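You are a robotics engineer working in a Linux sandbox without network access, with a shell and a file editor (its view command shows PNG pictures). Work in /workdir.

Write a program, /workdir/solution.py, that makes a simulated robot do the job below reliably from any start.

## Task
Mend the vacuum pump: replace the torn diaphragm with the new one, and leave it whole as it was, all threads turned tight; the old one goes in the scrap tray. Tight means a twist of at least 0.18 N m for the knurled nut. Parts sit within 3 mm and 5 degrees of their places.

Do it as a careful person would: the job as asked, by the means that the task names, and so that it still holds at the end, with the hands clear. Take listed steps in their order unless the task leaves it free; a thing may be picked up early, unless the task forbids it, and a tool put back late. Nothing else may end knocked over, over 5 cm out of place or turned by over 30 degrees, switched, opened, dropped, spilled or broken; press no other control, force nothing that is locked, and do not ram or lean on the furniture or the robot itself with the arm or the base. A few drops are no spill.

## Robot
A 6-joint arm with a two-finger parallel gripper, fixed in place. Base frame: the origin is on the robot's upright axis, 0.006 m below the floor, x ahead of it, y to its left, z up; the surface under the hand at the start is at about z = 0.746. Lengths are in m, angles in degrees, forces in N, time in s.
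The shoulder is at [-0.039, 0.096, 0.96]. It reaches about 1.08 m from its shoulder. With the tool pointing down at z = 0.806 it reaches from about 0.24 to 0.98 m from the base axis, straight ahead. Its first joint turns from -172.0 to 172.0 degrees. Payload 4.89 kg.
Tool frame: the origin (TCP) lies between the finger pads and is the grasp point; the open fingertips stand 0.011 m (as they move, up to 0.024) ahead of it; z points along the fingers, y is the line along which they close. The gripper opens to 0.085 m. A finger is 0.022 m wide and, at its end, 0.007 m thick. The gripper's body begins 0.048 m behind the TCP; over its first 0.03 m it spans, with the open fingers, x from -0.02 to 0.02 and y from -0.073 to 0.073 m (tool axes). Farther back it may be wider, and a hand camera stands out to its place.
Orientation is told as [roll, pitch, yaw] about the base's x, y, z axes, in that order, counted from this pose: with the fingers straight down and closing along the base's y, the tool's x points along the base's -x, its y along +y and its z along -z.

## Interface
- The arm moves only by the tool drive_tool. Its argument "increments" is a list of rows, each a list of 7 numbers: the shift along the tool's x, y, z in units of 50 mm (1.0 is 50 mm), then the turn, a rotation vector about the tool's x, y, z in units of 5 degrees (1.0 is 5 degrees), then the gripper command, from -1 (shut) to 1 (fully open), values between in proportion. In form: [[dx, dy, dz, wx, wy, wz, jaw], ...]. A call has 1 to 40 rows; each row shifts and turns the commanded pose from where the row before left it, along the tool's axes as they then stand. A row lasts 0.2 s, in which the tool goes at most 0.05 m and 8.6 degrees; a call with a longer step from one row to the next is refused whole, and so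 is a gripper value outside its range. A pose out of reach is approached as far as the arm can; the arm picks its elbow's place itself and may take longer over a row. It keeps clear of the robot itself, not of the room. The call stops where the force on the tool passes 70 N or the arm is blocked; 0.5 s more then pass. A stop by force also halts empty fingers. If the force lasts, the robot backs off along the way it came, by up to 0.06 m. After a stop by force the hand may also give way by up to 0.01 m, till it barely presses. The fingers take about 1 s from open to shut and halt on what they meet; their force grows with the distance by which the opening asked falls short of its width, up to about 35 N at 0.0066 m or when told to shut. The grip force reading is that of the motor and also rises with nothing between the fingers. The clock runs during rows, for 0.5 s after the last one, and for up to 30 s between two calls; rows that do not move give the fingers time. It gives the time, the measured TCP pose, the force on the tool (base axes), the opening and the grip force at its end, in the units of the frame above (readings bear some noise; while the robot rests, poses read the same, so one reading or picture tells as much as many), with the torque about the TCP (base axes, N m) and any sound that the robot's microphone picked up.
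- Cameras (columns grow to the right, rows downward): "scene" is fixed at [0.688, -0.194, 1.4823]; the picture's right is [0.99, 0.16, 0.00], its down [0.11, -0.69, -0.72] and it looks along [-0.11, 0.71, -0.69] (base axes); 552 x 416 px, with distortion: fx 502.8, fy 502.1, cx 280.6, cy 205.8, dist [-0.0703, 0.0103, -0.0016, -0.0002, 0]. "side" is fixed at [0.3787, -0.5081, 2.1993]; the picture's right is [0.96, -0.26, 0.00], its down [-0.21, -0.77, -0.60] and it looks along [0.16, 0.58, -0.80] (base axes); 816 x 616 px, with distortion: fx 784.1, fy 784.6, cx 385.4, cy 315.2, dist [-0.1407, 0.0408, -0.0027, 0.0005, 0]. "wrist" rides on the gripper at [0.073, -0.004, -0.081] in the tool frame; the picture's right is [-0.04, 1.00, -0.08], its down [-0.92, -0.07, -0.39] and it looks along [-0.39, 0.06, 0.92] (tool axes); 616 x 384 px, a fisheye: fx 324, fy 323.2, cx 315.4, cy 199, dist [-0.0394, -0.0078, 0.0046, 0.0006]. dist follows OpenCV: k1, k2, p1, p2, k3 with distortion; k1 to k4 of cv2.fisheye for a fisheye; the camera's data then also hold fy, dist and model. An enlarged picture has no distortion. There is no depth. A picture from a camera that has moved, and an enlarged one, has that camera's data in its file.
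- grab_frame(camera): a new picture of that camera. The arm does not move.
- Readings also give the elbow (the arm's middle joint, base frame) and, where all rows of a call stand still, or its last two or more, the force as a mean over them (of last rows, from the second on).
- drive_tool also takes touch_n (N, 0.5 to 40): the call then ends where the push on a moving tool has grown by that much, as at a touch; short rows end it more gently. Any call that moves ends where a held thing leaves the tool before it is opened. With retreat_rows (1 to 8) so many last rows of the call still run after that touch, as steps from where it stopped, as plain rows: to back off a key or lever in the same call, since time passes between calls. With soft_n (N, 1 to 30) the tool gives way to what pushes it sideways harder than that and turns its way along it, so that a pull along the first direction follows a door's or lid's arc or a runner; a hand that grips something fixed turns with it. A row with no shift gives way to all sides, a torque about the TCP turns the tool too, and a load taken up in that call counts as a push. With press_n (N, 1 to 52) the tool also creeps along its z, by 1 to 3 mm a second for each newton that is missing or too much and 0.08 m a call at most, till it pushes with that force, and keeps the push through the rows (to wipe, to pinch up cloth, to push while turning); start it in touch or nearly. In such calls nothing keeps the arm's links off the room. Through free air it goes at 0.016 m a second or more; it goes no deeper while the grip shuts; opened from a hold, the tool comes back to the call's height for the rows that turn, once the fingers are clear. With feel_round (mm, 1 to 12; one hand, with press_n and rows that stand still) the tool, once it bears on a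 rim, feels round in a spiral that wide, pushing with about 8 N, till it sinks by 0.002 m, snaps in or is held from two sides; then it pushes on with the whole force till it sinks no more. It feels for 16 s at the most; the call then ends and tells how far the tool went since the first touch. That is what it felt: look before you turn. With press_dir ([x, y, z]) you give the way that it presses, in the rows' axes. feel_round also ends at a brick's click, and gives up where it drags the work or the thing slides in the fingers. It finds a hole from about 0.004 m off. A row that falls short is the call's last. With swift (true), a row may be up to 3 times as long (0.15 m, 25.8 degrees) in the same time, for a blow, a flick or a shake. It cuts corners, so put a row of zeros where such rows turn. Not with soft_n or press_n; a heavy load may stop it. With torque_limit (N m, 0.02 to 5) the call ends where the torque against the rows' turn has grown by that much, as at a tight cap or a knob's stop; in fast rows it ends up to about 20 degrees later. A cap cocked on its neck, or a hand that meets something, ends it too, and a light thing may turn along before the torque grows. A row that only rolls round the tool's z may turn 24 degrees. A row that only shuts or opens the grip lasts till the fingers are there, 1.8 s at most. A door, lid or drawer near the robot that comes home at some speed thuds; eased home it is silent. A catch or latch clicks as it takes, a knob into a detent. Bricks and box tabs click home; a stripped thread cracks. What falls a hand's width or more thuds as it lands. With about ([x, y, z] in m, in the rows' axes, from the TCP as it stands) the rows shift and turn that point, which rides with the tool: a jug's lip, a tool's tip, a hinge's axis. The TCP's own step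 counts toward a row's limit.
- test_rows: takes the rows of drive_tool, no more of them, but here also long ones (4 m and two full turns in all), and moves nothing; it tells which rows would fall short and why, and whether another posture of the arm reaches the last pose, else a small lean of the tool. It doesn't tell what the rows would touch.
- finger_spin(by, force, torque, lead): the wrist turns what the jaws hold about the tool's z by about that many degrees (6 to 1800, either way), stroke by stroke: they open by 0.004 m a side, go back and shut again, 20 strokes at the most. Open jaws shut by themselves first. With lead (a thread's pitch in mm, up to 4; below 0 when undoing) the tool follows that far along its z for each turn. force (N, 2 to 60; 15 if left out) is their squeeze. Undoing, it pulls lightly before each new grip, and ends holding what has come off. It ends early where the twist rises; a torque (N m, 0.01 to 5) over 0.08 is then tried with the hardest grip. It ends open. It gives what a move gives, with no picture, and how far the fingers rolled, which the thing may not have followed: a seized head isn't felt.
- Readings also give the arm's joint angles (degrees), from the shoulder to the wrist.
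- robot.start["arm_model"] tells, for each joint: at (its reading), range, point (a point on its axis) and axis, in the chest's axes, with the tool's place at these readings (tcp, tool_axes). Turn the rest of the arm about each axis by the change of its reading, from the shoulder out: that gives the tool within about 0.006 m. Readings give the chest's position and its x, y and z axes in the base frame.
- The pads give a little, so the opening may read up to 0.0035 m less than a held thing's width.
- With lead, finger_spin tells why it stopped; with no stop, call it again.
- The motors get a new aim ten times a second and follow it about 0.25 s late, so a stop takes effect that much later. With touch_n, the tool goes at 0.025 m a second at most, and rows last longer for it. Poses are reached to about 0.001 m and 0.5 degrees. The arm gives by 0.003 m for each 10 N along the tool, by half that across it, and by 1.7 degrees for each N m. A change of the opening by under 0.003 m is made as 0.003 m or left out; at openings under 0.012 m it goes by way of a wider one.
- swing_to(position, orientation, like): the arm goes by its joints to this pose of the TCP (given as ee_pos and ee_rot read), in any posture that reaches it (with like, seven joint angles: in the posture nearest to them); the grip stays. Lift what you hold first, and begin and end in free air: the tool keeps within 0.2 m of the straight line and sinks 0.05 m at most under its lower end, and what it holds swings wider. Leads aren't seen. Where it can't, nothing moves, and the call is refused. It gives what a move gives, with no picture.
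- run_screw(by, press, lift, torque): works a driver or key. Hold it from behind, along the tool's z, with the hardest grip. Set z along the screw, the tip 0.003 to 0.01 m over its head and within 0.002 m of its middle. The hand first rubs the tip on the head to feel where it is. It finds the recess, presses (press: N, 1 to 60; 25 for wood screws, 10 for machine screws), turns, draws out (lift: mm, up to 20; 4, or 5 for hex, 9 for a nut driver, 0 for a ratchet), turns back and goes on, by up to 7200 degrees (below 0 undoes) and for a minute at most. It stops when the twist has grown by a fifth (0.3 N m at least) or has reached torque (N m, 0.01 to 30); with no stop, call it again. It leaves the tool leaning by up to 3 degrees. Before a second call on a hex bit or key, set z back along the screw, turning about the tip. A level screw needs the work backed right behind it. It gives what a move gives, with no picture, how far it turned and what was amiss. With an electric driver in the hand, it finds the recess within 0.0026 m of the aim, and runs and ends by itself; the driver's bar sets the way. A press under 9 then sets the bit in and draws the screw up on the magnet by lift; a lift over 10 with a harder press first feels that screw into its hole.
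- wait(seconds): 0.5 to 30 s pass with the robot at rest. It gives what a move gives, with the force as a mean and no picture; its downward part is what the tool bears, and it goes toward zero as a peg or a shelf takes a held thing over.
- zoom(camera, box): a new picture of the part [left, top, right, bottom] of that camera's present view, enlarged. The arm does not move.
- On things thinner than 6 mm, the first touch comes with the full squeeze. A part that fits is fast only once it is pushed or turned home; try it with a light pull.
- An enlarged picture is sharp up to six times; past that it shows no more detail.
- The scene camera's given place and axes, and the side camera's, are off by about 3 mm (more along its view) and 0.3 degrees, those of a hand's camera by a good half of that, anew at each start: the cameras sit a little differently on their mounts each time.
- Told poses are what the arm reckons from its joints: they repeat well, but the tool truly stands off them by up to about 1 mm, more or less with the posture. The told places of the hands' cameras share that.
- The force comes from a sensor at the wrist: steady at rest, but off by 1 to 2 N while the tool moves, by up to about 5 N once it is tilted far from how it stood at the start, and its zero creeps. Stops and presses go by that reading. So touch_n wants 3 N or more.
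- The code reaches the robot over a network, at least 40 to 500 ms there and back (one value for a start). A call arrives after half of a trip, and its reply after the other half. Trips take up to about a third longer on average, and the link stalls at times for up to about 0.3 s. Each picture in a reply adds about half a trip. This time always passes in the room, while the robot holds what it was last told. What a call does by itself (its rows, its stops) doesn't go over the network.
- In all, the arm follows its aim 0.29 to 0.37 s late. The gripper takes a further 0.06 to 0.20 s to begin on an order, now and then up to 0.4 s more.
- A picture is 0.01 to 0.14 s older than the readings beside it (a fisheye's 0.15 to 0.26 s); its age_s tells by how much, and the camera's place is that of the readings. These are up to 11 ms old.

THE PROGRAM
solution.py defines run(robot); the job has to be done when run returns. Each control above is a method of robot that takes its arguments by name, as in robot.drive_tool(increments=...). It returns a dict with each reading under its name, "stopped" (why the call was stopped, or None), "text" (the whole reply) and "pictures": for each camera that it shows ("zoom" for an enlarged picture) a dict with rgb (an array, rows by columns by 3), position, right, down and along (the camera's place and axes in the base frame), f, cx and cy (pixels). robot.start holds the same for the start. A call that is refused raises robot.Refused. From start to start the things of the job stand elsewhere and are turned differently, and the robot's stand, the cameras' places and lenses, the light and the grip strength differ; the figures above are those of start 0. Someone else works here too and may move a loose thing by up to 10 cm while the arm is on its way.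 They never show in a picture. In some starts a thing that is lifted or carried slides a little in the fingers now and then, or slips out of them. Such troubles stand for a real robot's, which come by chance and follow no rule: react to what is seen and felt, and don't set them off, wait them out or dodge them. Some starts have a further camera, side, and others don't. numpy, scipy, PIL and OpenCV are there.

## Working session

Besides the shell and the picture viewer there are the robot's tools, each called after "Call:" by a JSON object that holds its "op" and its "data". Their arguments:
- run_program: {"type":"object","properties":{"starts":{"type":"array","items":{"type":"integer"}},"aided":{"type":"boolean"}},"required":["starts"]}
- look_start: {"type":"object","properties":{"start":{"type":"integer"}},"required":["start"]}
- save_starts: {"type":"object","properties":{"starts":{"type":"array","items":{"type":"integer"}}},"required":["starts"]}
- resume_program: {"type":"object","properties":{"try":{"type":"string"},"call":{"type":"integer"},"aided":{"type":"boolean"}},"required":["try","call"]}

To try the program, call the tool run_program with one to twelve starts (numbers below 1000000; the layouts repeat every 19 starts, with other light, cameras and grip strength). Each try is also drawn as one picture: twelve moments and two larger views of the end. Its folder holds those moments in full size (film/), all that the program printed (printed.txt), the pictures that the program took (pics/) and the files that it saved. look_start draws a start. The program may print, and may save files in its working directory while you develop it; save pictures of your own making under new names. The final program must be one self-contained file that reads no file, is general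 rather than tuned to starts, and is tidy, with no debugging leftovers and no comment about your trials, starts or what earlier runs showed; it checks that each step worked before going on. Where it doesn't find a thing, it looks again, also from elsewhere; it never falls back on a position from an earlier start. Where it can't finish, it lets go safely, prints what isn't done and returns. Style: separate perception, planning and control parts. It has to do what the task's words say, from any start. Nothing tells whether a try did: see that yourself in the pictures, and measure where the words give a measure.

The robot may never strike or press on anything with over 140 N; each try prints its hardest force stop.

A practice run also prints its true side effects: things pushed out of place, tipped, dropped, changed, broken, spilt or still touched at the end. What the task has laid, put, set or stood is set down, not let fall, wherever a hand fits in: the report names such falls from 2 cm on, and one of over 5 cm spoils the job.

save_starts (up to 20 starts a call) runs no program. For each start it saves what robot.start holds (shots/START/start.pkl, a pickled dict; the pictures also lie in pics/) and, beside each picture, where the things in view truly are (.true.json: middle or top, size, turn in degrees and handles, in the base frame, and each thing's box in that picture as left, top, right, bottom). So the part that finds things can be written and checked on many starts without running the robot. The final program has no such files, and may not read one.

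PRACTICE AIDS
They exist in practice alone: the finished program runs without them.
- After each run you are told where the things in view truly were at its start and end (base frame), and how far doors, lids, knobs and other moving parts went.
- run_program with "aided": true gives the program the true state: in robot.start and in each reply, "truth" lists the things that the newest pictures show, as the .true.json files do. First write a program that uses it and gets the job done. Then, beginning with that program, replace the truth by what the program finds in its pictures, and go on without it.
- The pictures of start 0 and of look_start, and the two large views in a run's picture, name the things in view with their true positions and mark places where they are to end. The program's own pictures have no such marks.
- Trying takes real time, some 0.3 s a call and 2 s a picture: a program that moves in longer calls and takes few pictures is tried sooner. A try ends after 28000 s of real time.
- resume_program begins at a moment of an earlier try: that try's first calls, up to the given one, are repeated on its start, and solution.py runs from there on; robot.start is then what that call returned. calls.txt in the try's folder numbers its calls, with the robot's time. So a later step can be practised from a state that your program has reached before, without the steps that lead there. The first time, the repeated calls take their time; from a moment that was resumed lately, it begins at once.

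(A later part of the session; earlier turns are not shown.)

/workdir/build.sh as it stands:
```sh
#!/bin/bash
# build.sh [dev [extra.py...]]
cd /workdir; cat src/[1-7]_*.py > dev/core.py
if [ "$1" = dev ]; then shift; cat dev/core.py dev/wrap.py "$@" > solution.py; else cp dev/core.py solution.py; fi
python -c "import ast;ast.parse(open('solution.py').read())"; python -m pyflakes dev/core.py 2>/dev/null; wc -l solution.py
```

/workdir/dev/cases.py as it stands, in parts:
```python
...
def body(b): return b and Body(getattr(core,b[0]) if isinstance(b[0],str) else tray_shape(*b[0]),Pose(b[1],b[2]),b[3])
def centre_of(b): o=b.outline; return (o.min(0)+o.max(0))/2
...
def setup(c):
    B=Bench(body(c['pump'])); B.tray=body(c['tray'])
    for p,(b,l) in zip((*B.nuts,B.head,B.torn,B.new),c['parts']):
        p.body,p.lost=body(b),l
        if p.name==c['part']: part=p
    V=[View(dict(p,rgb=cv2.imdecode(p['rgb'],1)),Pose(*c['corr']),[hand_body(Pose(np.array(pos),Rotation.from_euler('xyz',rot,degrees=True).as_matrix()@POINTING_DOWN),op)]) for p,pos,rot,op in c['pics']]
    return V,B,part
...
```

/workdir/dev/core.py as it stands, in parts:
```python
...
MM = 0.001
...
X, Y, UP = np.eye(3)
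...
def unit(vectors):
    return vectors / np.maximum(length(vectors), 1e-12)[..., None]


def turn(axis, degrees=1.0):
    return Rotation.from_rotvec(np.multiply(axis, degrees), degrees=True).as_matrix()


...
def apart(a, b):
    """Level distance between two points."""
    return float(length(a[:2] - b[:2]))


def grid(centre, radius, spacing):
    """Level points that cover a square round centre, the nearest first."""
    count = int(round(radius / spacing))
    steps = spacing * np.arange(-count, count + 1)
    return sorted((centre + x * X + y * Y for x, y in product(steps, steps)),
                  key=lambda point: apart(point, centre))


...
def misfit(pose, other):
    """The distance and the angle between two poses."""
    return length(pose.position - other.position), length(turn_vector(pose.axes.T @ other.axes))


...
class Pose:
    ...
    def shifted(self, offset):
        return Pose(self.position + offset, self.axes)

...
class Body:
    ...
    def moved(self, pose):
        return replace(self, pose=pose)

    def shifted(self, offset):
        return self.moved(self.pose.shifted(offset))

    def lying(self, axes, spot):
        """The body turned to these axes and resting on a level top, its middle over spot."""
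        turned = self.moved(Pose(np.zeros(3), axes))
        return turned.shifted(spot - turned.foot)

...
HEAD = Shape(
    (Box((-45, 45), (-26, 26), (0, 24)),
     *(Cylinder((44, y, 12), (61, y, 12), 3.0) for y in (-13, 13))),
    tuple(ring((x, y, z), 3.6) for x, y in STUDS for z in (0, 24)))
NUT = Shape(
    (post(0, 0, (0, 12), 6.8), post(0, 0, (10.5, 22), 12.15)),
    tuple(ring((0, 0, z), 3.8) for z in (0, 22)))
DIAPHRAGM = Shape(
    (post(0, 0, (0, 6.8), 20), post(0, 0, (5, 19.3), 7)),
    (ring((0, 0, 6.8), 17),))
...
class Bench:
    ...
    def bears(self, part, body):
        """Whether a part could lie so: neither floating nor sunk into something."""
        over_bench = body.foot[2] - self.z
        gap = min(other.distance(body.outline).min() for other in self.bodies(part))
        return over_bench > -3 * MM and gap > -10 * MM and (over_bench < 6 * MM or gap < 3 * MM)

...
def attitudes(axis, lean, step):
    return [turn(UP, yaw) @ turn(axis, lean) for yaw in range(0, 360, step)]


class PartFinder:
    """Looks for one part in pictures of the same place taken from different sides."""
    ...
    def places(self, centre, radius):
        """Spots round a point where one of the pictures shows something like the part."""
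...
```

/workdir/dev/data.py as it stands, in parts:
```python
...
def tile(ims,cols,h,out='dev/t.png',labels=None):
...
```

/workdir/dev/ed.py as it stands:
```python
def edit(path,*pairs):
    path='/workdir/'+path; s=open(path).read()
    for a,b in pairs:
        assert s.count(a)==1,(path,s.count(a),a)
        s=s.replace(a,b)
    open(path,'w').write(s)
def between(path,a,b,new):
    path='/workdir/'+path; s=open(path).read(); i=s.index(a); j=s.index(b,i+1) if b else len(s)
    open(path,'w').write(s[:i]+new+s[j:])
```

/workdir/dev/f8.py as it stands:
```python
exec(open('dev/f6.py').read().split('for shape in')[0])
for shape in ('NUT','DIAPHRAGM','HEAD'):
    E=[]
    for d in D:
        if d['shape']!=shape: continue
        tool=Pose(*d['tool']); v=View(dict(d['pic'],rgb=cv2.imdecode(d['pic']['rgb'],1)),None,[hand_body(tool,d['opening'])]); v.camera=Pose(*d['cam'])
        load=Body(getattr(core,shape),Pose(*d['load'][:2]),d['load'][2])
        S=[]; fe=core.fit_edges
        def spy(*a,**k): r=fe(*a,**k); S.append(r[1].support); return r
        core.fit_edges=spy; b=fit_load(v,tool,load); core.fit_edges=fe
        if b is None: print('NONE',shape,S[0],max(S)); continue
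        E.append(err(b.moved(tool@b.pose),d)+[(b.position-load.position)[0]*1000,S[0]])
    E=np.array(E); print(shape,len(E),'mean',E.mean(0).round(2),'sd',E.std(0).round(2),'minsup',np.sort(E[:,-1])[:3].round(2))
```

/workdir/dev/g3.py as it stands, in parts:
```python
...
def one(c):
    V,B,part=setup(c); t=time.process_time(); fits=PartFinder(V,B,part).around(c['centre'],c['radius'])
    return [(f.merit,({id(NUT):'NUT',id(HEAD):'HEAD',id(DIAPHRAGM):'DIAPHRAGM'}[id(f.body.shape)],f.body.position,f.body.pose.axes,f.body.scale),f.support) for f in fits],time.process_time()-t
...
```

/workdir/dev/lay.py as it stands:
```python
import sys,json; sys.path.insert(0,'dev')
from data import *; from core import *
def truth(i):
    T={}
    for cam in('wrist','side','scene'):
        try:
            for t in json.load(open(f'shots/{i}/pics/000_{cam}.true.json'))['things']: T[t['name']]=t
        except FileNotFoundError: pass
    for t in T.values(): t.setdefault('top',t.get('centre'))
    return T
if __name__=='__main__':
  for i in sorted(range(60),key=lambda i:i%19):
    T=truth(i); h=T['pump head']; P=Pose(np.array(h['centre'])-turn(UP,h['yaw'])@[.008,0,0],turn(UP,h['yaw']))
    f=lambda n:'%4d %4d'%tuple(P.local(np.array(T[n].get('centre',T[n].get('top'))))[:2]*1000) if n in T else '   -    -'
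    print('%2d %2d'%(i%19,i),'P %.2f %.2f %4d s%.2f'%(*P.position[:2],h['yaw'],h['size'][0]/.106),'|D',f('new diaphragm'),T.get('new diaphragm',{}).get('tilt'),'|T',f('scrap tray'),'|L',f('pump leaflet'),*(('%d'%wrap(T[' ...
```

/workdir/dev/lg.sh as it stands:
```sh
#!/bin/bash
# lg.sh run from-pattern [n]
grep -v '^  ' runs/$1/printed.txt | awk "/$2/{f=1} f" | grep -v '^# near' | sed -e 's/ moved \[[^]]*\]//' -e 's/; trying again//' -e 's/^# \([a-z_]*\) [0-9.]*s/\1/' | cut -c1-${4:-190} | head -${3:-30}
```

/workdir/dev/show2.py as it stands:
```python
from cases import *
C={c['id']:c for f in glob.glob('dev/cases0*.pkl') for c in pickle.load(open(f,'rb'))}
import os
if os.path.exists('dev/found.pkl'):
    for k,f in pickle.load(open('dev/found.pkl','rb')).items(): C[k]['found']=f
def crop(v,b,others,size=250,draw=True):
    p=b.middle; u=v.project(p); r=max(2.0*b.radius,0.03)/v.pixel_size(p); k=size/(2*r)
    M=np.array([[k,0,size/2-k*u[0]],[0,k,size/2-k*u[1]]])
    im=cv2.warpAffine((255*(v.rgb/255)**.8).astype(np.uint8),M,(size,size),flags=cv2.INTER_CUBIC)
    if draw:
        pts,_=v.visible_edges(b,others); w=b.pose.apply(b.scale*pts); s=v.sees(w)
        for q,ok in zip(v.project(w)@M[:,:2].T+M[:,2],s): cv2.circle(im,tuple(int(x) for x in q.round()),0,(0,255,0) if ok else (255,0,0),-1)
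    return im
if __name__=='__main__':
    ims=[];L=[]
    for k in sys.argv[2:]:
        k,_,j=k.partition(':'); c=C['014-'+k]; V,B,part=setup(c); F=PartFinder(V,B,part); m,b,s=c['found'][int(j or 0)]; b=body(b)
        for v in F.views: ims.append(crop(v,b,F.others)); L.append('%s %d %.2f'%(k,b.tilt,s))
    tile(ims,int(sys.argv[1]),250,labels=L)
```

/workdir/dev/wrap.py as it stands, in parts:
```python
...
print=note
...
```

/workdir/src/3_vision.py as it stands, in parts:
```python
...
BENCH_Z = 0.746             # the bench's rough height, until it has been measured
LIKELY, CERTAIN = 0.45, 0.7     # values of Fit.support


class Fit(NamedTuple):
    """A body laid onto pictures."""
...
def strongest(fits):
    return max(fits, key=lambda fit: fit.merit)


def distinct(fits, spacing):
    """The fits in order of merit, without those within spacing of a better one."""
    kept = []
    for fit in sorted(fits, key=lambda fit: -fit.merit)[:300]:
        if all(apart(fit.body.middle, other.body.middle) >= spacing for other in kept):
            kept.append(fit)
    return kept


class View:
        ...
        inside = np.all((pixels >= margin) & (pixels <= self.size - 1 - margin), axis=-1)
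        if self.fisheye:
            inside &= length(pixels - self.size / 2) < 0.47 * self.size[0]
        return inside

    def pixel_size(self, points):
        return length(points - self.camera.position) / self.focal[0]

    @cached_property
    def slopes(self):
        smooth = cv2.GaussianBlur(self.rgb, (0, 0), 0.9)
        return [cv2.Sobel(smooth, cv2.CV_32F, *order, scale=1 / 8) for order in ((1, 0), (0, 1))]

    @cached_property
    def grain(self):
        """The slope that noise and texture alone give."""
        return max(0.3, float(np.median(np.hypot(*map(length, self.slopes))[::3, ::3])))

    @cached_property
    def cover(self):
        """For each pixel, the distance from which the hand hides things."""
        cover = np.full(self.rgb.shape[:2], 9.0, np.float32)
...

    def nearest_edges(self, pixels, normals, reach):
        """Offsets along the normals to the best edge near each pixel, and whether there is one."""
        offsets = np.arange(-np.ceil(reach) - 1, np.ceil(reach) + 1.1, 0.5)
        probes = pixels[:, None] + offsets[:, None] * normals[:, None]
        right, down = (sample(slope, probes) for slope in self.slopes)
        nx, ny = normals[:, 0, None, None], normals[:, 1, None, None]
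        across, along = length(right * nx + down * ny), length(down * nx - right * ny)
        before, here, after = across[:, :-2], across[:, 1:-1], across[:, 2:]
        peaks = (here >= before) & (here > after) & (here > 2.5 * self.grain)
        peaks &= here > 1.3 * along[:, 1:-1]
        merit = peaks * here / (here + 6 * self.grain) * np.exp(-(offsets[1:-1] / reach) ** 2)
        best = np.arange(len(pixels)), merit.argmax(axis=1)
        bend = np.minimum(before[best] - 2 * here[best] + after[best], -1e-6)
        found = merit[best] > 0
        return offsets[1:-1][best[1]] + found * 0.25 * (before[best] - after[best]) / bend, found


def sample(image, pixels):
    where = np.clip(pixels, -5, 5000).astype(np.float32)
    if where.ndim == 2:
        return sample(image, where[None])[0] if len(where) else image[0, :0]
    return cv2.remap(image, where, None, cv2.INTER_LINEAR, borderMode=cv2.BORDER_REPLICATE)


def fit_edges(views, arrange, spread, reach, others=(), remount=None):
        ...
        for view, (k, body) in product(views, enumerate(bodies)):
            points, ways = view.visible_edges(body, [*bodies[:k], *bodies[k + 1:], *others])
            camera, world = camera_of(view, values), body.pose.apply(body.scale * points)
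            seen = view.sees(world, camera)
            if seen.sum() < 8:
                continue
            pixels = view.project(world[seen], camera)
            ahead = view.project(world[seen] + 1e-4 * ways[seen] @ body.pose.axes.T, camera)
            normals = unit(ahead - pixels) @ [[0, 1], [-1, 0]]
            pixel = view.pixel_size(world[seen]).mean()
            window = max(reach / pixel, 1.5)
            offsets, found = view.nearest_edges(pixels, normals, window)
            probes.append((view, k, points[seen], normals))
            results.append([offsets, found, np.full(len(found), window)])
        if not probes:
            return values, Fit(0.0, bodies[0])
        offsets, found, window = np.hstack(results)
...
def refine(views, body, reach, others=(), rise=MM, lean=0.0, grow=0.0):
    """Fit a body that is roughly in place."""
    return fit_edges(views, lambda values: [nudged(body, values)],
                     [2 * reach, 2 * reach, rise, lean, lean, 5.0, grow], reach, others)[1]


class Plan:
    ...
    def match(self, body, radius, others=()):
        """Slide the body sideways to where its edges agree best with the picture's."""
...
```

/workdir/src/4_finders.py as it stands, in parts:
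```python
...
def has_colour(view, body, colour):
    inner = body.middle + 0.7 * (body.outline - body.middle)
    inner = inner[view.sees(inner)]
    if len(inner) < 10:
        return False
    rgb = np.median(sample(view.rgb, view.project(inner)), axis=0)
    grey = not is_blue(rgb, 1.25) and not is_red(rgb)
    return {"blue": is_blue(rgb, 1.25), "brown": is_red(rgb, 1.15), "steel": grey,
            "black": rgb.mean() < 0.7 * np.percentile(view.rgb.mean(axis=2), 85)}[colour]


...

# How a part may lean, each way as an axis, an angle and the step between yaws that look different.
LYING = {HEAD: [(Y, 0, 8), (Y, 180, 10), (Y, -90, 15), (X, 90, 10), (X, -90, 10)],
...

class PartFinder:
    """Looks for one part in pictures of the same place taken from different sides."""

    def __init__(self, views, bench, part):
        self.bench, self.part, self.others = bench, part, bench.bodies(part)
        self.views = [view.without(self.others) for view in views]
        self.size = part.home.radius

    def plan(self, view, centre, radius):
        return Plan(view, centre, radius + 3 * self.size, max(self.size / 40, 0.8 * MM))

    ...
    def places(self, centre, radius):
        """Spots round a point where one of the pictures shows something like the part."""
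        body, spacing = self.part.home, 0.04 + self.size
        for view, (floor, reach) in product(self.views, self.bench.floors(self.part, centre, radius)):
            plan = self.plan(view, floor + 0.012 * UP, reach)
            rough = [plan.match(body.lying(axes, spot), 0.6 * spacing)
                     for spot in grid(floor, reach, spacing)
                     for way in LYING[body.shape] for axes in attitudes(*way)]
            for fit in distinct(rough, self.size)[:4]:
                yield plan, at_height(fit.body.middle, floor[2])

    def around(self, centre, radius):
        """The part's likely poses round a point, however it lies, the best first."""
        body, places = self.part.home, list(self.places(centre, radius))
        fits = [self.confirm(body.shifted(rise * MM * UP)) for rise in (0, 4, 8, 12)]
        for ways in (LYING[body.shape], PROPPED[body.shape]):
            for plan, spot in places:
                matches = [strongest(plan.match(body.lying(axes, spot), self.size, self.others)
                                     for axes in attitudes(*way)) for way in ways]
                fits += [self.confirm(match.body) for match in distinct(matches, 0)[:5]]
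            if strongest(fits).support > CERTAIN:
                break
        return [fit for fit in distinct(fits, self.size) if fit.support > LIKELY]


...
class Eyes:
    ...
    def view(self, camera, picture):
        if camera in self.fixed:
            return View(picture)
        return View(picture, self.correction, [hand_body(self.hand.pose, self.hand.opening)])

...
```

```bash
cd /workdir && python - <<'E'
import sys; sys.path.insert(0,'dev')
from ed import *
edit('src/4_finders.py',('''"black": rgb.mean() < 0.7 * np.percentile(view.rgb.mean(axis=2), 85)}[colour]''','''"black": rgb.mean() < 0.7 * view.brightness}[colour]'''))
edit('src/3_vision.py',('''    @cached_property
    def grain(self):''','''    @cached_property
    def brightness(self):
        return np.percentile(self.rgb.mean(axis=2), 85)

    @cached_property
    def grain(self):'''))
E
./build.sh dev; time OMP_NUM_THREADS=1 OPENBLAS_NUM_THREADS=1 python dev/g3.py > /tmp/g3.txt 2>&1; cat /tmp/g3.txt
```

```text
1834 solution.py
Still running in the background as job /tmp/bash_jobs.1000/60e2e6bb6870 (pid 5511).
```

```bash
cd /workdir && grep -c draw_out runs/014_*/printed.txt | grep -v ':0'; for r in 6 14; do echo == $r; grep -B7 -m1 'does not reach' runs/014_start$r/printed.txt | cut -c1-230; done
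```

```text
runs/014_start13/printed.txt:1
runs/014_start14/printed.txt:1
runs/014_start6/printed.txt:2
== 6
  410 drive_ 5 t 1389.9 0.1214 0.3429 0.9113 R -0.2 -0.2 74.0 F -0.8 1.4 -0.6 Tz 0.0 op 0.0399 0.1 j6 -16.6 
  411 drive_ 15 t 1391.2 0.1158 0.3425 0.9117 R -0.4 -3.7 64.6 F 0.2 1.5 -0.4 Tz -0.01 op 0.0399 0.1 j6 -6.5 out of reach, approached as far as the arm can: row 3 (row 3: the arm would meet the robot's body; short by 0.003 m and 6
  412 drive_ 26 touch_=10.0 t 1392.2 0.1149 0.3425 0.9093 R -0.4 -3.7 63.5 F -0.5 1.4 -0.6 Tz -0.01 op 0.0399 0.0 j6 -5.2 out of reach, approached as far as the arm can: row 2 (row 2: the arm would meet the robot's body; short by 
  413 drive_ 14 t 1393.1 0.1149 0.3425 0.9094 R -0.4 -3.7 63.5 F -0.5 1.6 -0.7 Tz -0.01 op 0.0399 0.0 j6 -5.2 out of reach, approached as far as the arm can: row 1 (row 1: the arm would meet the robot's body; short by 0.008 m and 
  414 drive_ 14 t 1394.0 0.1149 0.3425 0.9094 R -0.4 -3.7 63.5 F -0.6 1.3 -0.5 Tz -0.02 op 0.0399 0.0 j6 -5.2 out of reach, approached as far as the arm can: row 1 (row 1: the arm would meet the robot's body; short by 0.008 m and 
  415 drive_ 14 t 1394.9 0.1149 0.3425 0.9094 R -0.4 -3.7 63.5 F -0.4 1.3 -0.5 Tz 0.0 op 0.0399 0.0 j6 -5.2 out of reach, approached as far as the arm can: row 1 (row 1: the arm would meet the robot's body; short by 0.008 m and 6.
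  416 drive_ 14 t 1395.8 0.1149 0.3425 0.9094 R -0.4 -3.7 63.5 F -0.5 1.3 -0.8 Tz -0.01 op 0.0399 0.0 j6 -5.2 out of reach, approached as far as the arm can: row 1 (row 1: the arm would meet the robot's body; short by 0.008 m and 
!! hose-side nut: the arm does not reach there; trying again
== 14
  428 drive_ 6 t 1571.5 0.3906 0.8396 0.9561 R -0.2 -2.3 70.2 F 0.9 -0.4 0.1 Tz 0.0 op 0.0402 0.1 j6 -10.3 out of reach, approached as far as the arm can: row 1 (row 1: joint 3 at its end (1 is at the shoulder); short by 0.03 m an
  429 drive_ 40 touch_=10.0 t 1576.5 0.3855 0.8584 0.88 R -0.1 -1.6 69.7 F 0.7 -0.4 0.4 Tz 0.02 op 0.0402 0.0 j6 -8.9 out of reach, approached as far as the arm can: row 21 (row 21: joint 3 at its end (1 is at the shoulder); short
  430 drive_ 4 touch_=10.0 t 1578.0 0.3848 0.8602 0.8722 R -0.1 -1.6 69.7 F 0.7 -0.3 0.7 Tz 0.01 op 0.0402 0.0 j6 -8.8 
  431 drive_ 5 t 1579.0 0.3833 0.8621 0.864 R -0.1 -1.6 69.7 F 1.1 -0.1 0.5 Tz -0.01 op 0.0402 0.1 j6 -8.7 out of reach, approached as far as the arm can: row 1 (row 1: joint 3 at its end (1 is at the shoulder); short by 0.018 m a
  432 drive_ 5 t 1580.0 0.3833 0.8643 0.8531 R -0.1 -1.6 69.2 F 1.1 -0.5 0.7 Tz 0.0 op 0.0402 0.0 j6 -8.1 out of reach, approached as far as the arm can: row 1 (row 1: joint 3 at its end (1 is at the shoulder); short by 0.012 m an
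  433 drive_ 4 t 1581.0 0.3819 0.8662 0.8428 R -0.1 -1.6 69.2 F 0.6 -0.1 0.9 Tz 0.02 op 0.0402 0.2 j6 -8.0 out of reach, approached as far as the arm can: row 1 (row 1: joint 3 at its end (1 is at the shoulder); short by 0.02 m an
  434 drive_ 4 t 1582.0 0.3817 0.8672 0.8385 R 0.0 -1.6 69.3 F 0.6 -2.2 3.2 Tz 0.04 op 0.0402 0.0 j6 -8.0 out of reach, approached as far as the arm can: row 1 (row 1: joint 3 at its end (1 is at the shoulder); short by 0.019 m an
!! hose-side nut: the arm does not reach there; trying again
```

```bash
cd /workdir && python - <<'E'
import sys; sys.path.insert(0,'dev')
from lay import truth
import numpy as np
for i in range(38):
    T=truth(i); r=lambda n:round(float(np.hypot(*T[n]['centre'][:2])),2) if n in T else None
    print(i,r('pump head'),r('new diaphragm'),end=' | ')
E
echo; for r in 6 13 14; do echo == $r; grep -B9 -A12 -m1 'draw_out' runs/014_start$r/printed.txt | grep -E '^#|press|touch_=4' | cut -c1-200; done
```

```text
0 0.77 0.74 | 1 0.62 0.61 | 2 0.59 0.43 | 3 0.57 0.54 | 4 0.69 0.69 | 5 0.62 0.76 | 6 0.55 0.45 | 7 0.61 0.92 | 8 0.6 0.66 | 9 0.76 0.73 | 10 0.59 0.33 | 11 0.61 0.86 | 12 0.6 0.69 | 13 0.68 0.85 | 14 0.72 0.77 | 15 0.6 0.41 | 16 0.83 0.8 | 17 0.67 0.78 | 18 0.65 0.51 | 19 0.77 0.74 | 20 0.62 0.61 | 21 0.59 0.43 | 22 0.57 0.54 | 23 0.69 0.69 | 24 0.62 0.76 | 25 0.55 0.45 | 26 0.61 0.92 | 27 0.6 0.66 | 28 0.76 0.73 | 29 0.59 0.33 | 30 0.61 0.86 | 31 0.6 0.69 | 32 0.68 0.85 | 33 0.72 0.77 | 34 0.6 0.41 | 35 0.83 0.8 | 36 0.67 0.78 | 37 0.65 0.51 | 
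== 6
# inspect 15.6s pump head [0.0608, 0.4535, 0.7436] moved [-0.9, -0.2, -0.4] home [-59.9, -81.2, -52.7] tilt 1.9 err [0.6, 0.6, 0.0] true tilt 3
  313 drive_ 26 touch_=4.0 t 1139.0 0.0608 0.4536 0.7918 R -0.1 0.2 75.1 F 0.0 1.4 -0.3 Tz -0.02 op 0.0 32.2 j6 -2.3 stopped in row 16: TOUCH
  314 drive_ 13 touch_=4.0 t 1140.0 0.0608 0.4536 0.7918 R -0.1 0.2 75.1 F -0.4 1.1 0.1 Tz -0.02 op 0.0 32.1 j6 -2.3 stopped in row 2: TOUCH
  315 drive_ 29 press_=8 t 1146.5 0.0327 0.4277 0.7888 R -0.2 -0.3 75.1 F 1.3 3.0 6.9 Tz -0.01 op 0.0 29.7 j6 0.5 
# draw_out 0.7s pump head
# near 0.4s pump head 475.0 0.8
# inspect 0.6s pump head [0.0418, 0.435, 0.7413] moved [9.3, 9.8, -2.3] home [-77.4, -101.1, -55.0] tilt 0.5 err [-0.4, 0.5, 0.0] true tilt 0
# pick pump head  lean 0 yaw 19.0 room 13.4
== 13
# inspect 16.6s pump head [0.4558, -0.0118, 0.7672] moved [-0.7, -0.5, -1.5] home [-102.8, -225.3, -31.0] tilt 180.0 err [0.4, 0.1, -0.8] true tilt 180
  346 drive_ 25 touch_=4.0 t 1402.9 0.4553 -0.0122 0.7926 R 0.1 0.3 -15.2 F 0.3 0.3 0.6 Tz 0.0 op 0.0 34.4 j6 -6.4 stopped in row 14: TOUCH
  347 drive_ 14 touch_=4.0 t 1404.5 0.4553 -0.0122 0.7926 R 0.1 0.3 -15.2 F 0.2 0.3 1.1 Tz 0.0 op 0.0 34.7 j6 -6.4 stopped in row 3: TOUCH
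  348 drive_ 29 press_=8 t 1411.4 0.49 -0.0318 0.7924 R 0.2 0.2 -15.2 F -2.5 3.3 7.9 Tz -0.02 op 0.0 34.5 j6 -7.2 
# draw_out 0.7s pump head
# near 0.4s pump head 362.0 0.77
# inspect 0.6s pump head [0.4904, -0.0307, 0.7675] moved [-0.0, 1.2, 0.3] home [-88.1, -188.7, -30.7] tilt 180.0 
# pick pump head  lean 0 yaw -48.0 room 23.5
== 14
# inspect 7.1s torn diaphragm [0.5394, 0.6211, 0.7559] moved [-1.2, -2.7, -0.3] home [131.1, 48.0, -26.6] tilt 138.0 err [3.2, -2.4, -4.4] true tilt 138
  199 drive_ 25 touch_=4.0 t 954.2 0.5446 0.6166 0.7858 R -0.1 0.1 74.9 F 0.5 0.2 0.8 Tz 0.0 op 0.0 24.0 j6 -32.9 stopped in row 20: TOUCH
  200 drive_ 8 touch_=4.0 t 955.5 0.5447 0.6167 0.7858 R -0.1 0.1 74.9 F 1.0 -0.6 0.9 Tz 0.0 op 0.0 23.8 j6 -32.9 stopped in row 3: TOUCH
  201 drive_ 29 press_=8 t 962.1 0.5818 0.6281 0.7614 R 0.0 -0.1 74.9 F -2.3 -0.5 7.3 Tz -0.02 op 0.0 23.1 j6 -34.0 
# draw_out 0.7s torn diaphragm
# near 0.3s torn diaphragm -180.0 0.21
# around 5.9s (112.0, 0.79, [0.54, 0.643, 0.744], 180.0) TRUE [([0.731, 0.242, 0.744], 0), ([0.542, 0.642, 0.748], 180)]
# inspect 6.8s torn diaphragm [0.5399, 0.6429, 0.7537] moved [-38.1, 11.4, -2.2] home [127.6, 69.4, -28.8] tilt 180.0 err [-2.1, 0.9, -4.1] true tilt 180
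# pick torn diaphragm  lean 0 yaw -35.0 room 10.3
```

```bash
cut -c1-420 /tmp/g3.txt
```

```text
014-0.0 nut 0.14 MISS 65 []
014-0.4 nut 0.14 MISS 90 []
014-0.5 nut 0.14 MISS 90 [(182, 0.73, 66)]
014-0.6 nut 0.03 MISS 65 []
014-0.9 diaphragm 0.14 TILT 129 [(39, 0.56, 139)]
014-13.15 head 0.14 TILT 0 [(351, 0.67, 180)]
014-13.67 nut 0.14 FALSE 180 [(23, 0.49, 45)]
014-14.2 nut 0.14 MISS 57 []
014-14.48 nut 0.14 FALSE None [(234, 0.76, 180)]
014-15.4 nut 0.14 FALSE 65 [(22, 0.55, 149)]
014-20.5 head 0.03 FALSE None [(389, 0.8, 180)]
014-20.7 diaphragm 0.03 FALSE None [(175, 0.9, 180)]
014-20.9 diaphragm 0.03 FALSE None [(106, 0.64, 136)]
014-9.12 nut 0.14 MISS 90 []
014-9.14 nut 0.14 MISS 90 []
diap/0.03/FALSE=2 diap/0.03/ok=20 diap/0.03/ok+=1 diap/0.14/TILT=1 diap/0.14/ok=15 diap/0.14/ok+=2 head/0.03/FALSE=1 head/0.03/ok=16 head/0.14/TILT=1 head/0.14/ok=15 nut/0.03/MISS=1 nut/0.03/none=12 nut/0.03/ok=25 nut/0.14/FALSE=3 nut/0.14/MISS=6 nut/0.14/none=17 nut/0.14/ok=26 nut/0.14/ok+=1 mean t 11.3
('diaphragm', 0.03, False) 63 90
('diaphragm', 0.03, True) 56 60 68 79 83 84 85 89 89 89 89 89 91 93 93 93 96 96 97 98 98
('diaphragm', 0.14, True) 56 56 66 70 72 72 76 76 80 80 82 82 82 84 84 85 86 88
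('head', 0.03, False) 80
('head', 0.03, True) 67 69 70 72 75 76 77 77 79 82 82 83 84 85 85 88
('head', 0.14, True) 56 59 64 64 65 65 66 68 70 70 70 71 72 74 75 77
('nut', 0.03, True) 55 65 67 67 68 68 72 73 73 78 80 82 88 91 91 91 91 92 92 93 94 94 97 97 98
('nut', 0.14, False) 48 50 52 55 75
('nut', 0.14, True) 45 49 50 52 53 53 53 54 55 57 60 60 60 64 65 66 69 72 72 73 73 73 74 75 75 75 75 78 79 80
```

```bash
cd /workdir && cat > dev/g4.py <<'E'
from show2 import *
ims=[];L=[]
for k in sys.argv[1:]:
    c=C['014-'+k]; V,B,part=setup(c); F=PartFinder(V,B,part); t=c['true']; fits=[]
    for axes in attitudes(Y,t['tilt'],12):
        b=part.home.moved(Pose(np.zeros(3),axes)); b=b.shifted(np.array(t['centre'])-centre_of(b))
        for pl in F.plans(b.middle,0.006):
            m=pl.match(b,0.006,F.others); fits.append((refine(F.views,m.body,2*MM,F.others,rise=4*MM),m.merit))
    f,m=max(fits,key=lambda f:f[0].merit)
    pl=[round(apart(s,f.body.middle)*1000) for s,_,_ in F.places(c['centre'],c['radius'])]
    print(k,f.merit,round(f.support,2),'match %.2f'%m,'col',F.coloured(f.body),'bears',B.bears(part,f.body),'grain',[round(v.grain,2) for v in F.views],'px',[round(v.pixel_size(f.body.middle)*1000,2) for v in V],'places',min(pl))
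    for v in F.views: ims+=[crop(v,f.body,F.others,draw=False),crop(v,f.body,F.others)]; L+=[k,'']
tile(ims,8,190,labels=L)
E
python dev/g4.py 0.0 0.4 0.6 14.2 9.12 9.14
```

```text
0.0 73.0 0.43 match 0.29 col True bears True grain [1.62, 1.73] px [np.float64(0.83), np.float64(0.71)] places 4
0.4 -15.0 0.44 match 0.34 col True bears True grain [1.71, 1.83] px [np.float64(0.79), np.float64(0.73)] places 4
0.6 96.0 0.54 match 0.33 col True bears True grain [1.25, 1.3] px [np.float64(0.18), np.float64(0.15)] places 2
14.2 169.0 0.74 match 0.36 col True bears True grain [1.92, 1.74] px [np.float64(0.71), np.float64(0.76)] places 2
9.12 -28.0 0.42 match 0.45 col True bears True grain [1.87, 1.82] px [np.float64(0.71), np.float64(0.76)] places 4
9.14 18.0 0.48 match 0.26 col True bears True grain [1.7, 1.68] px [np.float64(0.77), np.float64(0.75)] places 6
```

View /workdir/dev/t.png

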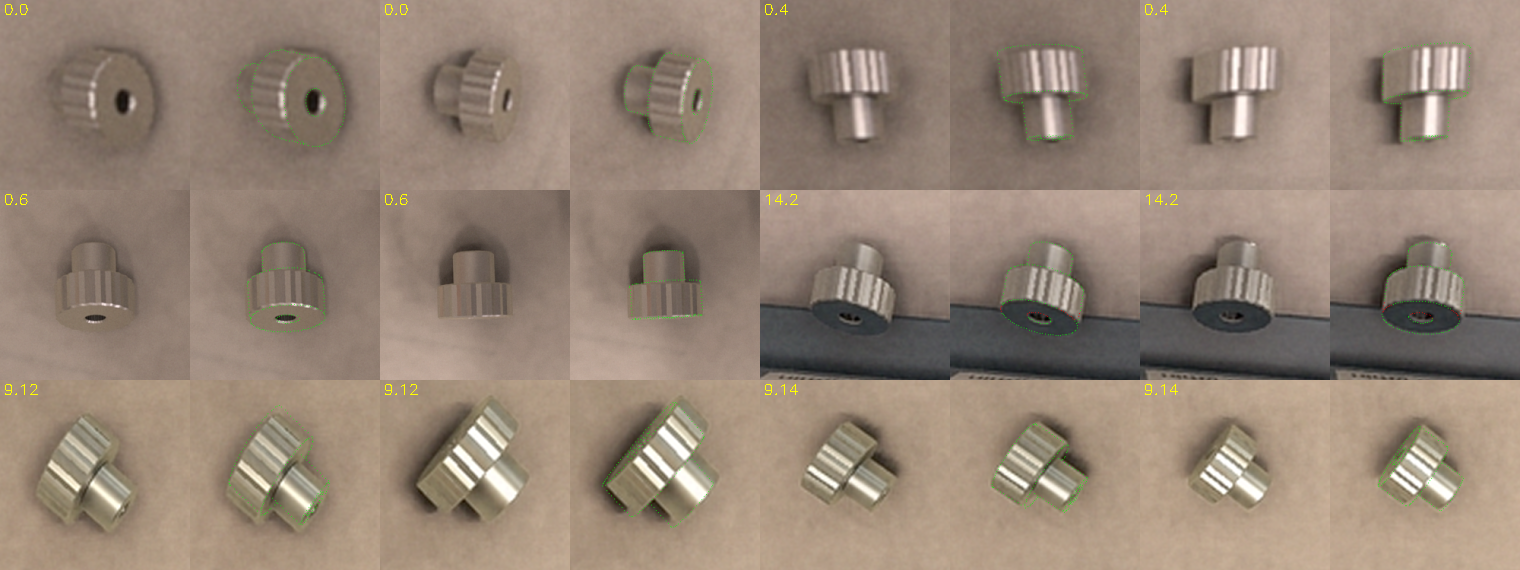

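```bash
cd /workdir && python - <<'E'
import sys; sys.path.insert(0,'dev')
from ed import *
edit('src/3_vision.py',
('''    def nearest_edges(self, pixels, normals, reach):
        """Offsets along the normals to the best edge near each pixel, and whether there is one."""
''','''    def nearest_edges(self, pixels, normals, reach):
        """Offsets along the normals to the best edge near each pixel, and whether there is one."""
'''),
('''        right, down = (sample(slope, probes) for slope in self.slopes)
''','''        beside = [probes + step * normals[:, None] @ QUARTER_TURN for step in (-2, 0, 2)]
        right, down = (sum(sample(slope, row) for row in beside) / 3 for slope in self.slopes)
'''),
('(here > 2.5 * self.grain)','(here > 1.8 * self.grain)'),
('unit(ahead - pixels) @ [[0, 1], [-1, 0]]','unit(ahead - pixels) @ QUARTER_TURN'),
('# values of Fit.support\n','# values of Fit.support\nQUARTER_TURN = np.array([[0, 1], [-1, 0]])\n'))
E
./build.sh dev; python dev/f8.py; python dev/g4.py 0.0 0.4 0.6 14.2 9.12 9.14 | cut -c1-40
sed -i 's/peaks &= here > 1.3 \* along/peaks \&= here > 1.0 * along/' src/3_vision.py; ./build.sh dev; python dev/g4.py 0.0 0.4 0.6 14.2 9.12 9.14 | cut -c1-40
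```

```text
1836 solution.py
NUT 30 mean [-0.21  0.16  0.66  0.1   0.2   0.94] sd [0.34 0.49 0.45 0.42 0.41 0.02] minsup [0.9  0.91 0.91]
DIAPHRAGM 8 mean [-0.4  -0.06  1.35  0.25 -0.52  0.85] sd [0.28 0.53 0.49 1.07 0.51 0.14] minsup [0.51 0.84 0.86]
HEAD 8 mean [ 0.06 -0.22  0.98  0.35  0.11  0.84] sd [0.52 0.43 0.43 0.16 0.21 0.03] minsup [0.8  0.81 0.82]
0.0 116.0 0.49 match 0.29 col True bears
0.4 24.0 0.51 match 0.34 col True bears 
0.6 131.0 0.61 match 0.16 col True bears
14.2 158.0 0.68 match 0.31 col True bear
9.12 -19.0 0.42 match 0.45 col True bear
9.14 7.0 0.47 match 0.26 col True bears 
1836 solution.py
0.0 115.0 0.43 match 0.32 col True bears
0.4 53.0 0.56 match 0.34 col True bears 
0.6 147.0 0.69 match 0.33 col True bears
14.2 166.0 0.7 match 0.42 col True bears
9.12 7.0 0.48 match 0.45 col True bears 
9.14 19.0 0.48 match 0.26 col True bears
```

```bash
cd /workdir && sed -i 's/^    for v in F.views: ims+=.*/    for v in F.views: ims+=[crop(v,f.body,F.others,370)]; L+=[k]/; s/^tile(ims,8,190/tile(ims,4,370/' dev/g4.py && python dev/g4.py 9.12 24.24
```

```text
9.12 7.0 0.48 match 0.45 col True bears False grain [1.87, 1.82] px [np.float64(0.71), np.float64(0.76)] places 4
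24.24 208.0 0.76 match 0.38 col True bears True grain [1.71, 1.74] px [np.float64(0.19), np.float64(0.16)] places 0
```

View /workdir/dev/t.png

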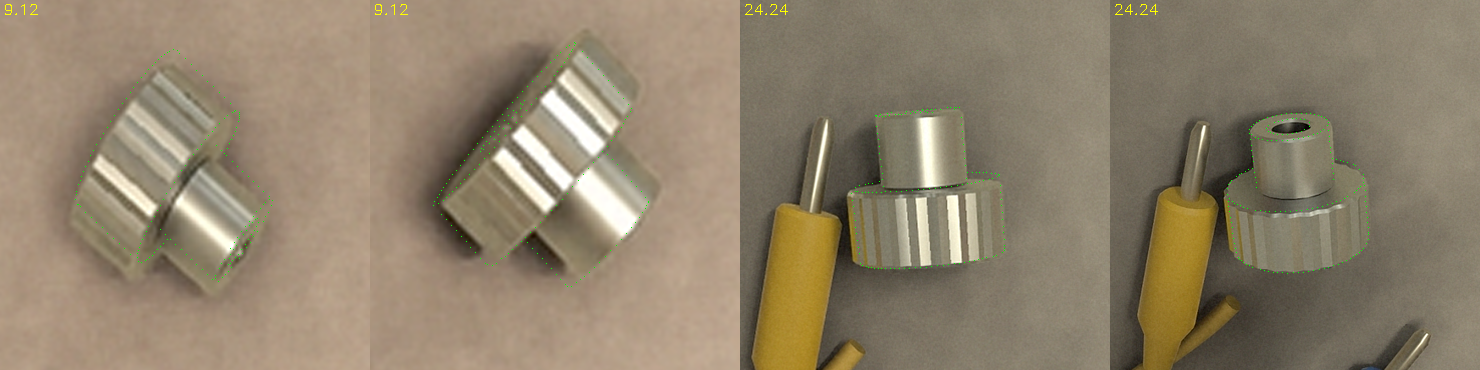

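```bash
cd /workdir && cat dev/follow.py; for r in 9 13 0; do echo == $r; python dev/follow.py runs/014_start$r nut | tail -14 | cut -c1-120; done; grep -n 'slipped' -B2 runs/014_start9/printed.txt | tail -3 | cut -c1-200;  grep -n 'slipped' -B2 runs/014_start13/printed.txt | tail -3 | cut -c1-200
```

```text
import pickle,sys,numpy as np
rec=pickle.load(open(sys.argv[1]+'/rec.pkl','rb')); key=sys.argv[2]; last={}
for i,(n,k,o) in enumerate(rec):
    T=[t for t in (o.get('truth') or []) if key in t['name']]
    s=str([(t['name'][:14],np.round(t.get('centre',[0]),3).tolist(),t.get('tilt'),t.get('turn',t.get('yaw'))) for t in T])
    if T and s!=last.get(0): print(i,n,s); last[0]=s
== 9
33 finger_spin [('knurled nut', [0.686, 0.291, 0.835], 0, 88.0), ('knurled nut', [0.737, 0.238, 0.831], 0, -52.0)]
35 finger_spin [('knurled nut', [0.686, 0.291, 0.837], 0, 89.0), ('knurled nut', [0.737, 0.238, 0.831], 0, -52.0)]
39 finger_spin [('knurled nut', [0.685, 0.29, 0.843], 0, -86.0), ('knurled nut', [0.737, 0.238, 0.831], 0, -52.0)]
40 drive_tool [('knurled nut', [0.685, 0.29, 0.842], 0, -86.0), ('knurled nut', [0.737, 0.238, 0.831], 0, -52.0)]
41 drive_tool [('knurled nut', [0.685, 0.29, 0.882], 0, -86.0), ('knurled nut', [0.737, 0.238, 0.831], 0, -52.0)]
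42 drive_tool [('knurled nut', [0.388, -0.057, 0.566], 97, 78.0), ('knurled nut', [0.737, 0.238, 0.831], 0, -52.0)]
43 drive_tool [('knurled nut', [0.678, 0.329, 0.005], 68, 45.0), ('knurled nut', [0.737, 0.238, 0.831], 0, -52.0)]
44 drive_tool [('knurled nut', [0.662, 0.332, 0.004], 65, 146.0), ('knurled nut', [0.737, 0.238, 0.831], 0, -52.0)]
121 finger_spin [('knurled nut', [0.662, 0.332, 0.004], 65, 146.0), ('knurled nut', [0.737, 0.238, 0.833], 0, 79.0)]
125 finger_spin [('knurled nut', [0.662, 0.332, 0.004], 65, 146.0), ('knurled nut', [0.737, 0.238, 0.835], 0, 80.0)]
127 finger_spin [('knurled nut', [0.662, 0.332, 0.004], 65, 146.0), ('knurled nut', [0.737, 0.238, 0.837], 0, 81.0)]
129 finger_spin [('knurled nut', [0.662, 0.332, 0.004], 65, 146.0), ('knurled nut', [0.737, 0.238, 0.843], 0, -99.0)]
131 drive_tool [('knurled nut', [0.662, 0.332, 0.004], 65, 146.0), ('knurled nut', [0.737, 0.238, 0.882], 0, -99.0)]
132 drive_tool [('knurled nut', [0.662, 0.332, 0.004], 65, 146.0), ('knurled nut', [0.579, 0.186, 0.745], 90, -2.0)]
== 13
84 finger_spin [('knurled nut', [0.404, -0.017, 0.756], 65, 53.0), ('knurled nut', [0.671, -0.172, 0.834], 0, 72.0)]
89 finger_spin [('knurled nut', [0.404, -0.017, 0.756], 65, 53.0), ('knurled nut', [0.671, -0.172, 0.836], 0, 70.0)]
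93 finger_spin [('knurled nut', [0.404, -0.017, 0.756], 65, 53.0), ('knurled nut', [0.671, -0.173, 0.841], 0, -110.0)]
95 drive_tool [('knurled nut', [0.404, -0.017, 0.756], 65, 53.0), ('knurled nut', [0.671, -0.172, 0.836], 0, -117.0)]
115 finger_spin [('knurled nut', [0.404, -0.017, 0.756], 65, 53.0), ('knurled nut', [0.671, -0.172, 0.842], 0, -9.0)]
117 drive_tool [('knurled nut', [0.404, -0.017, 0.756], 65, 53.0), ('knurled nut', [0.671, -0.172, 0.882], 0, -9.0)]
118 drive_tool [('knurled nut', [0.404, -0.017, 0.756], 65, 53.0), ('knurled nut', [0.671, -0.172, 0.896], 0, -9.0)]
119 drive_tool [('knurled nut', [0.404, -0.017, 0.756], 65, 53.0), ('knurled nut', [0.539, -0.126, 0.896], 0, -148.0)]
120 drive_tool [('knurled nut', [0.404, -0.017, 0.756], 65, 53.0), ('knurled nut', [0.539, -0.125, 0.788], 0, -148.0)]
121 drive_tool [('knurled nut', [0.404, -0.017, 0.756], 65, 53.0), ('knurled nut', [0.539, -0.125, 0.757], 0, -148.0)]
511 drive_tool [('knurled nut', [0.404, -0.017, 0.756], 65, 53.0), ('knurled nut', [0.539, -0.125, 0.796], 0, -148.0)]
512 drive_tool [('knurled nut', [0.404, -0.017, 0.756], 65, 53.0), ('knurled nut', [0.539, -0.125, 0.895], 0, -148.0)]
513 drive_tool [('knurled nut', [0.404, -0.017, 0.756], 65, 53.0), ('knurled nut', [0.303, -0.19, 0.028], 62, -172.0)]
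514 drive_tool [('knurled nut', [0.404, -0.017, 0.756], 65, 53.0), ('knurled nut', [0.691, 0.251, 0.017], 180, -24.0)]
== 0
35 finger_spin [('knurled nut', [0.625, 0.457, 0.839], 0, -23.0), ('knurled nut', [0.669, 0.406, 0.834], 0, -56.0)]
37 finger_spin [('knurled nut', [0.625, 0.457, 0.841], 0, -23.0), ('knurled nut', [0.669, 0.406, 0.834], 0, -56.0)]
41 finger_spin [('knurled nut', [0.625, 0.457, 0.846], 0, 157.0), ('knurled nut', [0.669, 0.406, 0.834], 0, -56.0)]
43 drive_tool [('knurled nut', [0.625, 0.457, 0.886], 0, 157.0), ('knurled nut', [0.669, 0.406, 0.834], 0, -56.0)]
44 drive_tool [('knurled nut', [0.625, 0.457, 0.893], 0, 157.0), ('knurled nut', [0.669, 0.406, 0.834], 0, -56.0)]
45 drive_tool [('knurled nut', [0.536, 0.358, 0.893], 0, 7.0), ('knurled nut', [0.669, 0.406, 0.834], 0, -56.0)]
46 drive_tool [('knurled nut', [0.538, 0.285, 0.756], 65, 32.0), ('knurled nut', [0.669, 0.406, 0.834], 0, -56.0)]
83 finger_spin [('knurled nut', [0.538, 0.285, 0.756], 65, 32.0), ('knurled nut', [0.669, 0.406, 0.837], 0, 84.0)]
84 finger_spin [('knurled nut', [0.538, 0.285, 0.756], 65, 32.0), ('knurled nut', [0.669, 0.406, 0.839], 0, 86.0)]
89 finger_spin [('knurled nut', [0.538, 0.285, 0.756], 65, 32.0), ('knurled nut', [0.669, 0.406, 0.84], 0, 87.0)]
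90 finger_spin [('knurled nut', [0.538, 0.285, 0.756], 65, 32.0), ('knurled nut', [0.668, 0.406, 0.846], 1, 98.0)]
92 drive_tool [('knurled nut', [0.538, 0.285, 0.756], 65, 32.0), ('knurled nut', [0.581, 0.387, 0.757], 90, -55.0)]
93 drive_tool [('knurled nut', [0.538, 0.285, 0.756], 65, 32.0), ('knurled nut', [0.581, 0.387, 0.757], 90, -56.0)]
130 drive_tool [('knurled nut', [0.533, 0.229, 0.757], 90, -160.0), ('knurled nut', [0.586, 0.394, 0.756], 65, -102.0)]
167-  132 drive_ 9 t 906.9 0.6831 0.2143 0.904 R -0.2 -0.1 106.0 F 0.6 0.3 0.2 Tz -0.03 op 0.04 0.1 j6 -98.9 
168-  133 drive_ 1 t 908.5 0.6832 0.2143 0.904 R -0.2 -0.1 106.0 F 0.6 0.3 0.1 Tz -0.03 op 0.0 26.4 j6 -98.9 
169:!! hose-side nut: it slipped out of the fingers; trying again
629-  513 drive_ 6 t 1943.1 0.6715 -0.1723 0.916 R 0.4 0.1 -15.3 F 0.3 0.1 -0.3 Tz -0.01 op 0.0365 0.1 j6 -12.7 heard: thud
630-  514 drive_ 1 t 1945.0 0.6716 -0.1722 0.916 R 0.4 0.1 -15.3 F 0.4 0.1 -0.1 Tz 0.0 op 0.0 34.8 j6 -12.7 
631:!! hose-side nut: it slipped out of the fingers; trying again
```

```bash
cd /workdir && python - <<'E'
import sys; sys.path.insert(0,'dev')
from ed import *
edit('src/3_vision.py',
('LIKELY, CERTAIN = 0.45, 0.7     # values','FAINT, LIKELY, CERTAIN = 0.38, 0.52, 0.7    # values'),
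('''        peaks = (here >= before) & (here > after) & (here > 1.8 * self.grain)
        peaks &= here > 1.0 * along[:, 1:-1]
''','''        peaks = (here >= before) & (here > after) & (here > 1.8 * self.grain) & (here > along[:, 1:-1])
'''))
edit('src/4_finders.py',
('if fit.support > LIKELY / 2:','if fit.support > 0.7 * FAINT:'),
('return fit if possible and fit.support > LIKELY else','return fit if possible and fit.support > FAINT else'),
('for fit in distinct(fits, self.size) if fit.support > LIKELY]','for fit in distinct(fits, self.size) if fit.support > FAINT]'),
('''        matches = [strongest(plan.match(self.part.home.lying(axes, spot), self.size, self.others)
                             for axes in attitudes(*way)) for way in ways]
        for _, body, _ in distinct(matches, 0)[:5]:
''','''        matches = [plan.match(self.part.home.lying(axes, spot), self.size, self.others) for axes in ways]
        for _, body, _ in distinct(matches, 20, turned_apart)[:8]:
'''),
('''                         for spot in grid(floor, reach, spacing)
                         for way in LYING[body.shape] for axes in attitudes(*way)]
''','''                         for spot, axes in product(grid(floor, reach, spacing), LYING[body.shape])]
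'''))
between('src/4_finders.py','# How a part may lean','class PartFinder','''def attitudes(*ways):
    """Each way is an axis, a lean about it, and the step between yaws that look different."""
    return [turn(UP, yaw) @ turn(axis, lean) for axis, lean, step in ways for yaw in range(0, 360, step)]


LYING = {HEAD: attitudes((Y, 0, 8), (Y, 180, 10), (Y, -90, 15), (X, 90, 10), (X, -90, 10)),
         NUT: attitudes((Y, 0, 360), (Y, 180, 360), (Y, 90, 20), (Y, 65, 20)),
         DIAPHRAGM: attitudes((Y, 0, 360), (Y, 180, 360), (Y, 138, 20), (Y, 25, 40), (Y, 90, 20))}
PROPPED = {HEAD: attitudes(*((axis, quarter + lean, 12) for axis, quarter, lean
                             in product((X, Y), (0, 90, 180, 270), (22, 45, 68)))),
           NUT: attitudes(*((Y, lean, 20) for lean in (22, 45, 112, 135, 158))),
           DIAPHRAGM: attitudes(*((Y, lean, 20) for lean in (45, 68, 112, 160)))}


''')
edit('src/3_vision.py',
('''def distinct(fits, spacing):
    """The fits in order of merit, without those within spacing of a better one."""
    kept = []
    for fit in sorted(fits, key=lambda fit: -fit.merit)[:300]:
        if all(apart(fit.body.middle, other.body.middle) >= spacing for other in kept):
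''','''def placed_apart(body, other):
    return apart(body.middle, other.middle)


def turned_apart(body, other):
    return misfit(body.pose, other.pose)[1]


def distinct(fits, spacing, measure=placed_apart):
    """The fits in order of merit, without those within spacing of a better one."""
    kept = []
    for fit in sorted(fits, key=lambda fit: -fit.merit)[:300]:
        if len(kept) < 30 and all(measure(fit.body, other.body) > spacing for other in kept):
'''))
edit('src/4_finders.py',('distinct(matches, 20, turned_apart)','distinct(matches, 21, turned_apart)'))
E
./build.sh dev; time OMP_NUM_THREADS=1 OPENBLAS_NUM_THREADS=1 python dev/g3.py > /tmp/g3.txt 2>&1; cat /tmp/g3.txt
```

```text
1841 solution.py
Still running in the background as job /tmp/bash_jobs.1000/27694252eb28 (pid 5842).
```

```bash
cd /workdir && grep -h -B1 'pick.*turning' runs/014_*/printed.txt | grep inspect | sed 's/.*s \([a-z -]*\) \[\([-0-9.]*\), \([-0-9.]*\),.*/\2 \3/' | awk '{printf "%.2f ", sqrt($1*$1+$2*$2)}'; echo; dev/lg.sh 014_start24 'screwing the first' 60 150 | grep -v '^around TRUE' | head -32
```

```text
0.49 0.58 0.58 0.63 0.50 0.50 0.37 0.33 0.33 0.43 0.43 0.44 0.45 0.45 0.39 0.39 0.35 0.35 0.35 0.35 0.35 0.35 0.35 0.35 
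===== screwing the first nut on call 282 t 1244.4
inspect hose-side nut [0.4664, -0.1295, 0.7517] home [-120.3, -122.8, -79.7] tilt 66.0 err [-0.5, -0.2, -0.5] true tilt 65
# pick hose-side nut  lean 0 yaw -74.0 room 3.3
!! hose-side nut: it slipped out of the fingers
around (127.0, 0.64, [0.501, -0.526, 0.758], 90.0) TRUE [([0.509, -0.154, 0.757], 180), ([0.5, -0.525, 0.758], 90)]
around (184.0, 0.7, [0.5, -0.526, 0.757], 90.0) TRUE [([0.509, -0.154, 0.757], 180), ([0.5, -0.525, 0.758], 90)]
inspect hose-side nut [0.491, -0.518, 0.757] home [266.1, -74.9, -74.4] tilt 90.0 err [-0.1, -0.8, -1.0] true tilt 90
# pick hose-side nut  lean 0 yaw -37.0 room 108.6
lower short -0.5
inspect hose-side nut [0.3919, -0.2018, 0.7566] home [-43.7, -192.7, -74.8] tilt 91.0 err [0.0, 0.9, -1.6] true tilt 90
# pick hose-side nut turning lean -28.0 yaw -112.0 room 44.0
lower short 2.7
inspect hose-side nut [0.3966, -0.1937, 0.7446] home [-52.0, -188.6, -86.8] tilt 3.0 err [-0.2, -1.1, -0.6] true tilt 0
# pick hose-side nut  lean 0 yaw -4.0 room 83.6
fit_load sup 0.81 fits 1677 shift [-0.3, 0.0, -0.2] at [0.1, -0.7, 34.0] axis [-0.5, 2.8] err [0.4, -0.3, -0.8] true tilt 3
lower short -1.9
inspect hose-side nut [0.5817, -0.2573, 0.83] home [0.4, 0.0, -1.4] tilt 0.0 err [-0.3, -0.3, -1.2] true tilt 0
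===== screwing the second nut on call 424 t 1852.5
around (240.0, 0.76, [0.51, -0.154, 0.753], 180.0) TRUE [([0.509, -0.154, 0.757], 180), ([0.582, -0.257, 0.843], 0)]
inspect motor-side nut [0.5097, -0.1535, 0.765] home [-25.8, -69.5, -66.4] tilt 180.0 err [0.7, 0.5, -3.8] true tilt 180
# pick motor-side nut  lean 0 yaw 3.0 room 7.9
!! motor-side nut: it slipped out of the fingers
around (290.0, 0.79, [0.512, -0.167, 0.757], 180.0) TRUE [([0.512, -0.167, 0.757], 180), ([0.582, -0.257, 0.843], 0)]
around (198.0, 0.72, [0.512, -0.167, 0.755], 180.0) TRUE [([0.512, -0.167, 0.757], 180), ([0.582, -0.257, 0.843], 0)]
inspect motor-side nut [0.5123, -0.1665, 0.7668] home [-13.0, -66.1, -64.6] tilt 180.0 err [0.3, 0.5, -2.1] true tilt 180
# pick motor-side nut  lean 0 yaw 4.0 room 4.5
lower short -1.0
inspect motor-side nut [0.4021, -0.1942, 0.7673] home [21.2, -174.4, -64.1] tilt 179.7 
# pick motor-side nut turning lean -28.0 yaw -97.0 room 69.9
lower short 1.3
around (176.0, 0.69, [0.403, -0.195, 0.758], 90.0) TRUE [([0.403, -0.195, 0.758], 90), ([0.582, -0.257, 0.843], 0)]
inspect motor-side nut [0.4003, -0.2069, 0.7578] home [33.9, -175.5, -73.6] tilt 90.0 err [-0.5, -0.3, -0.2] true tilt 90
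```

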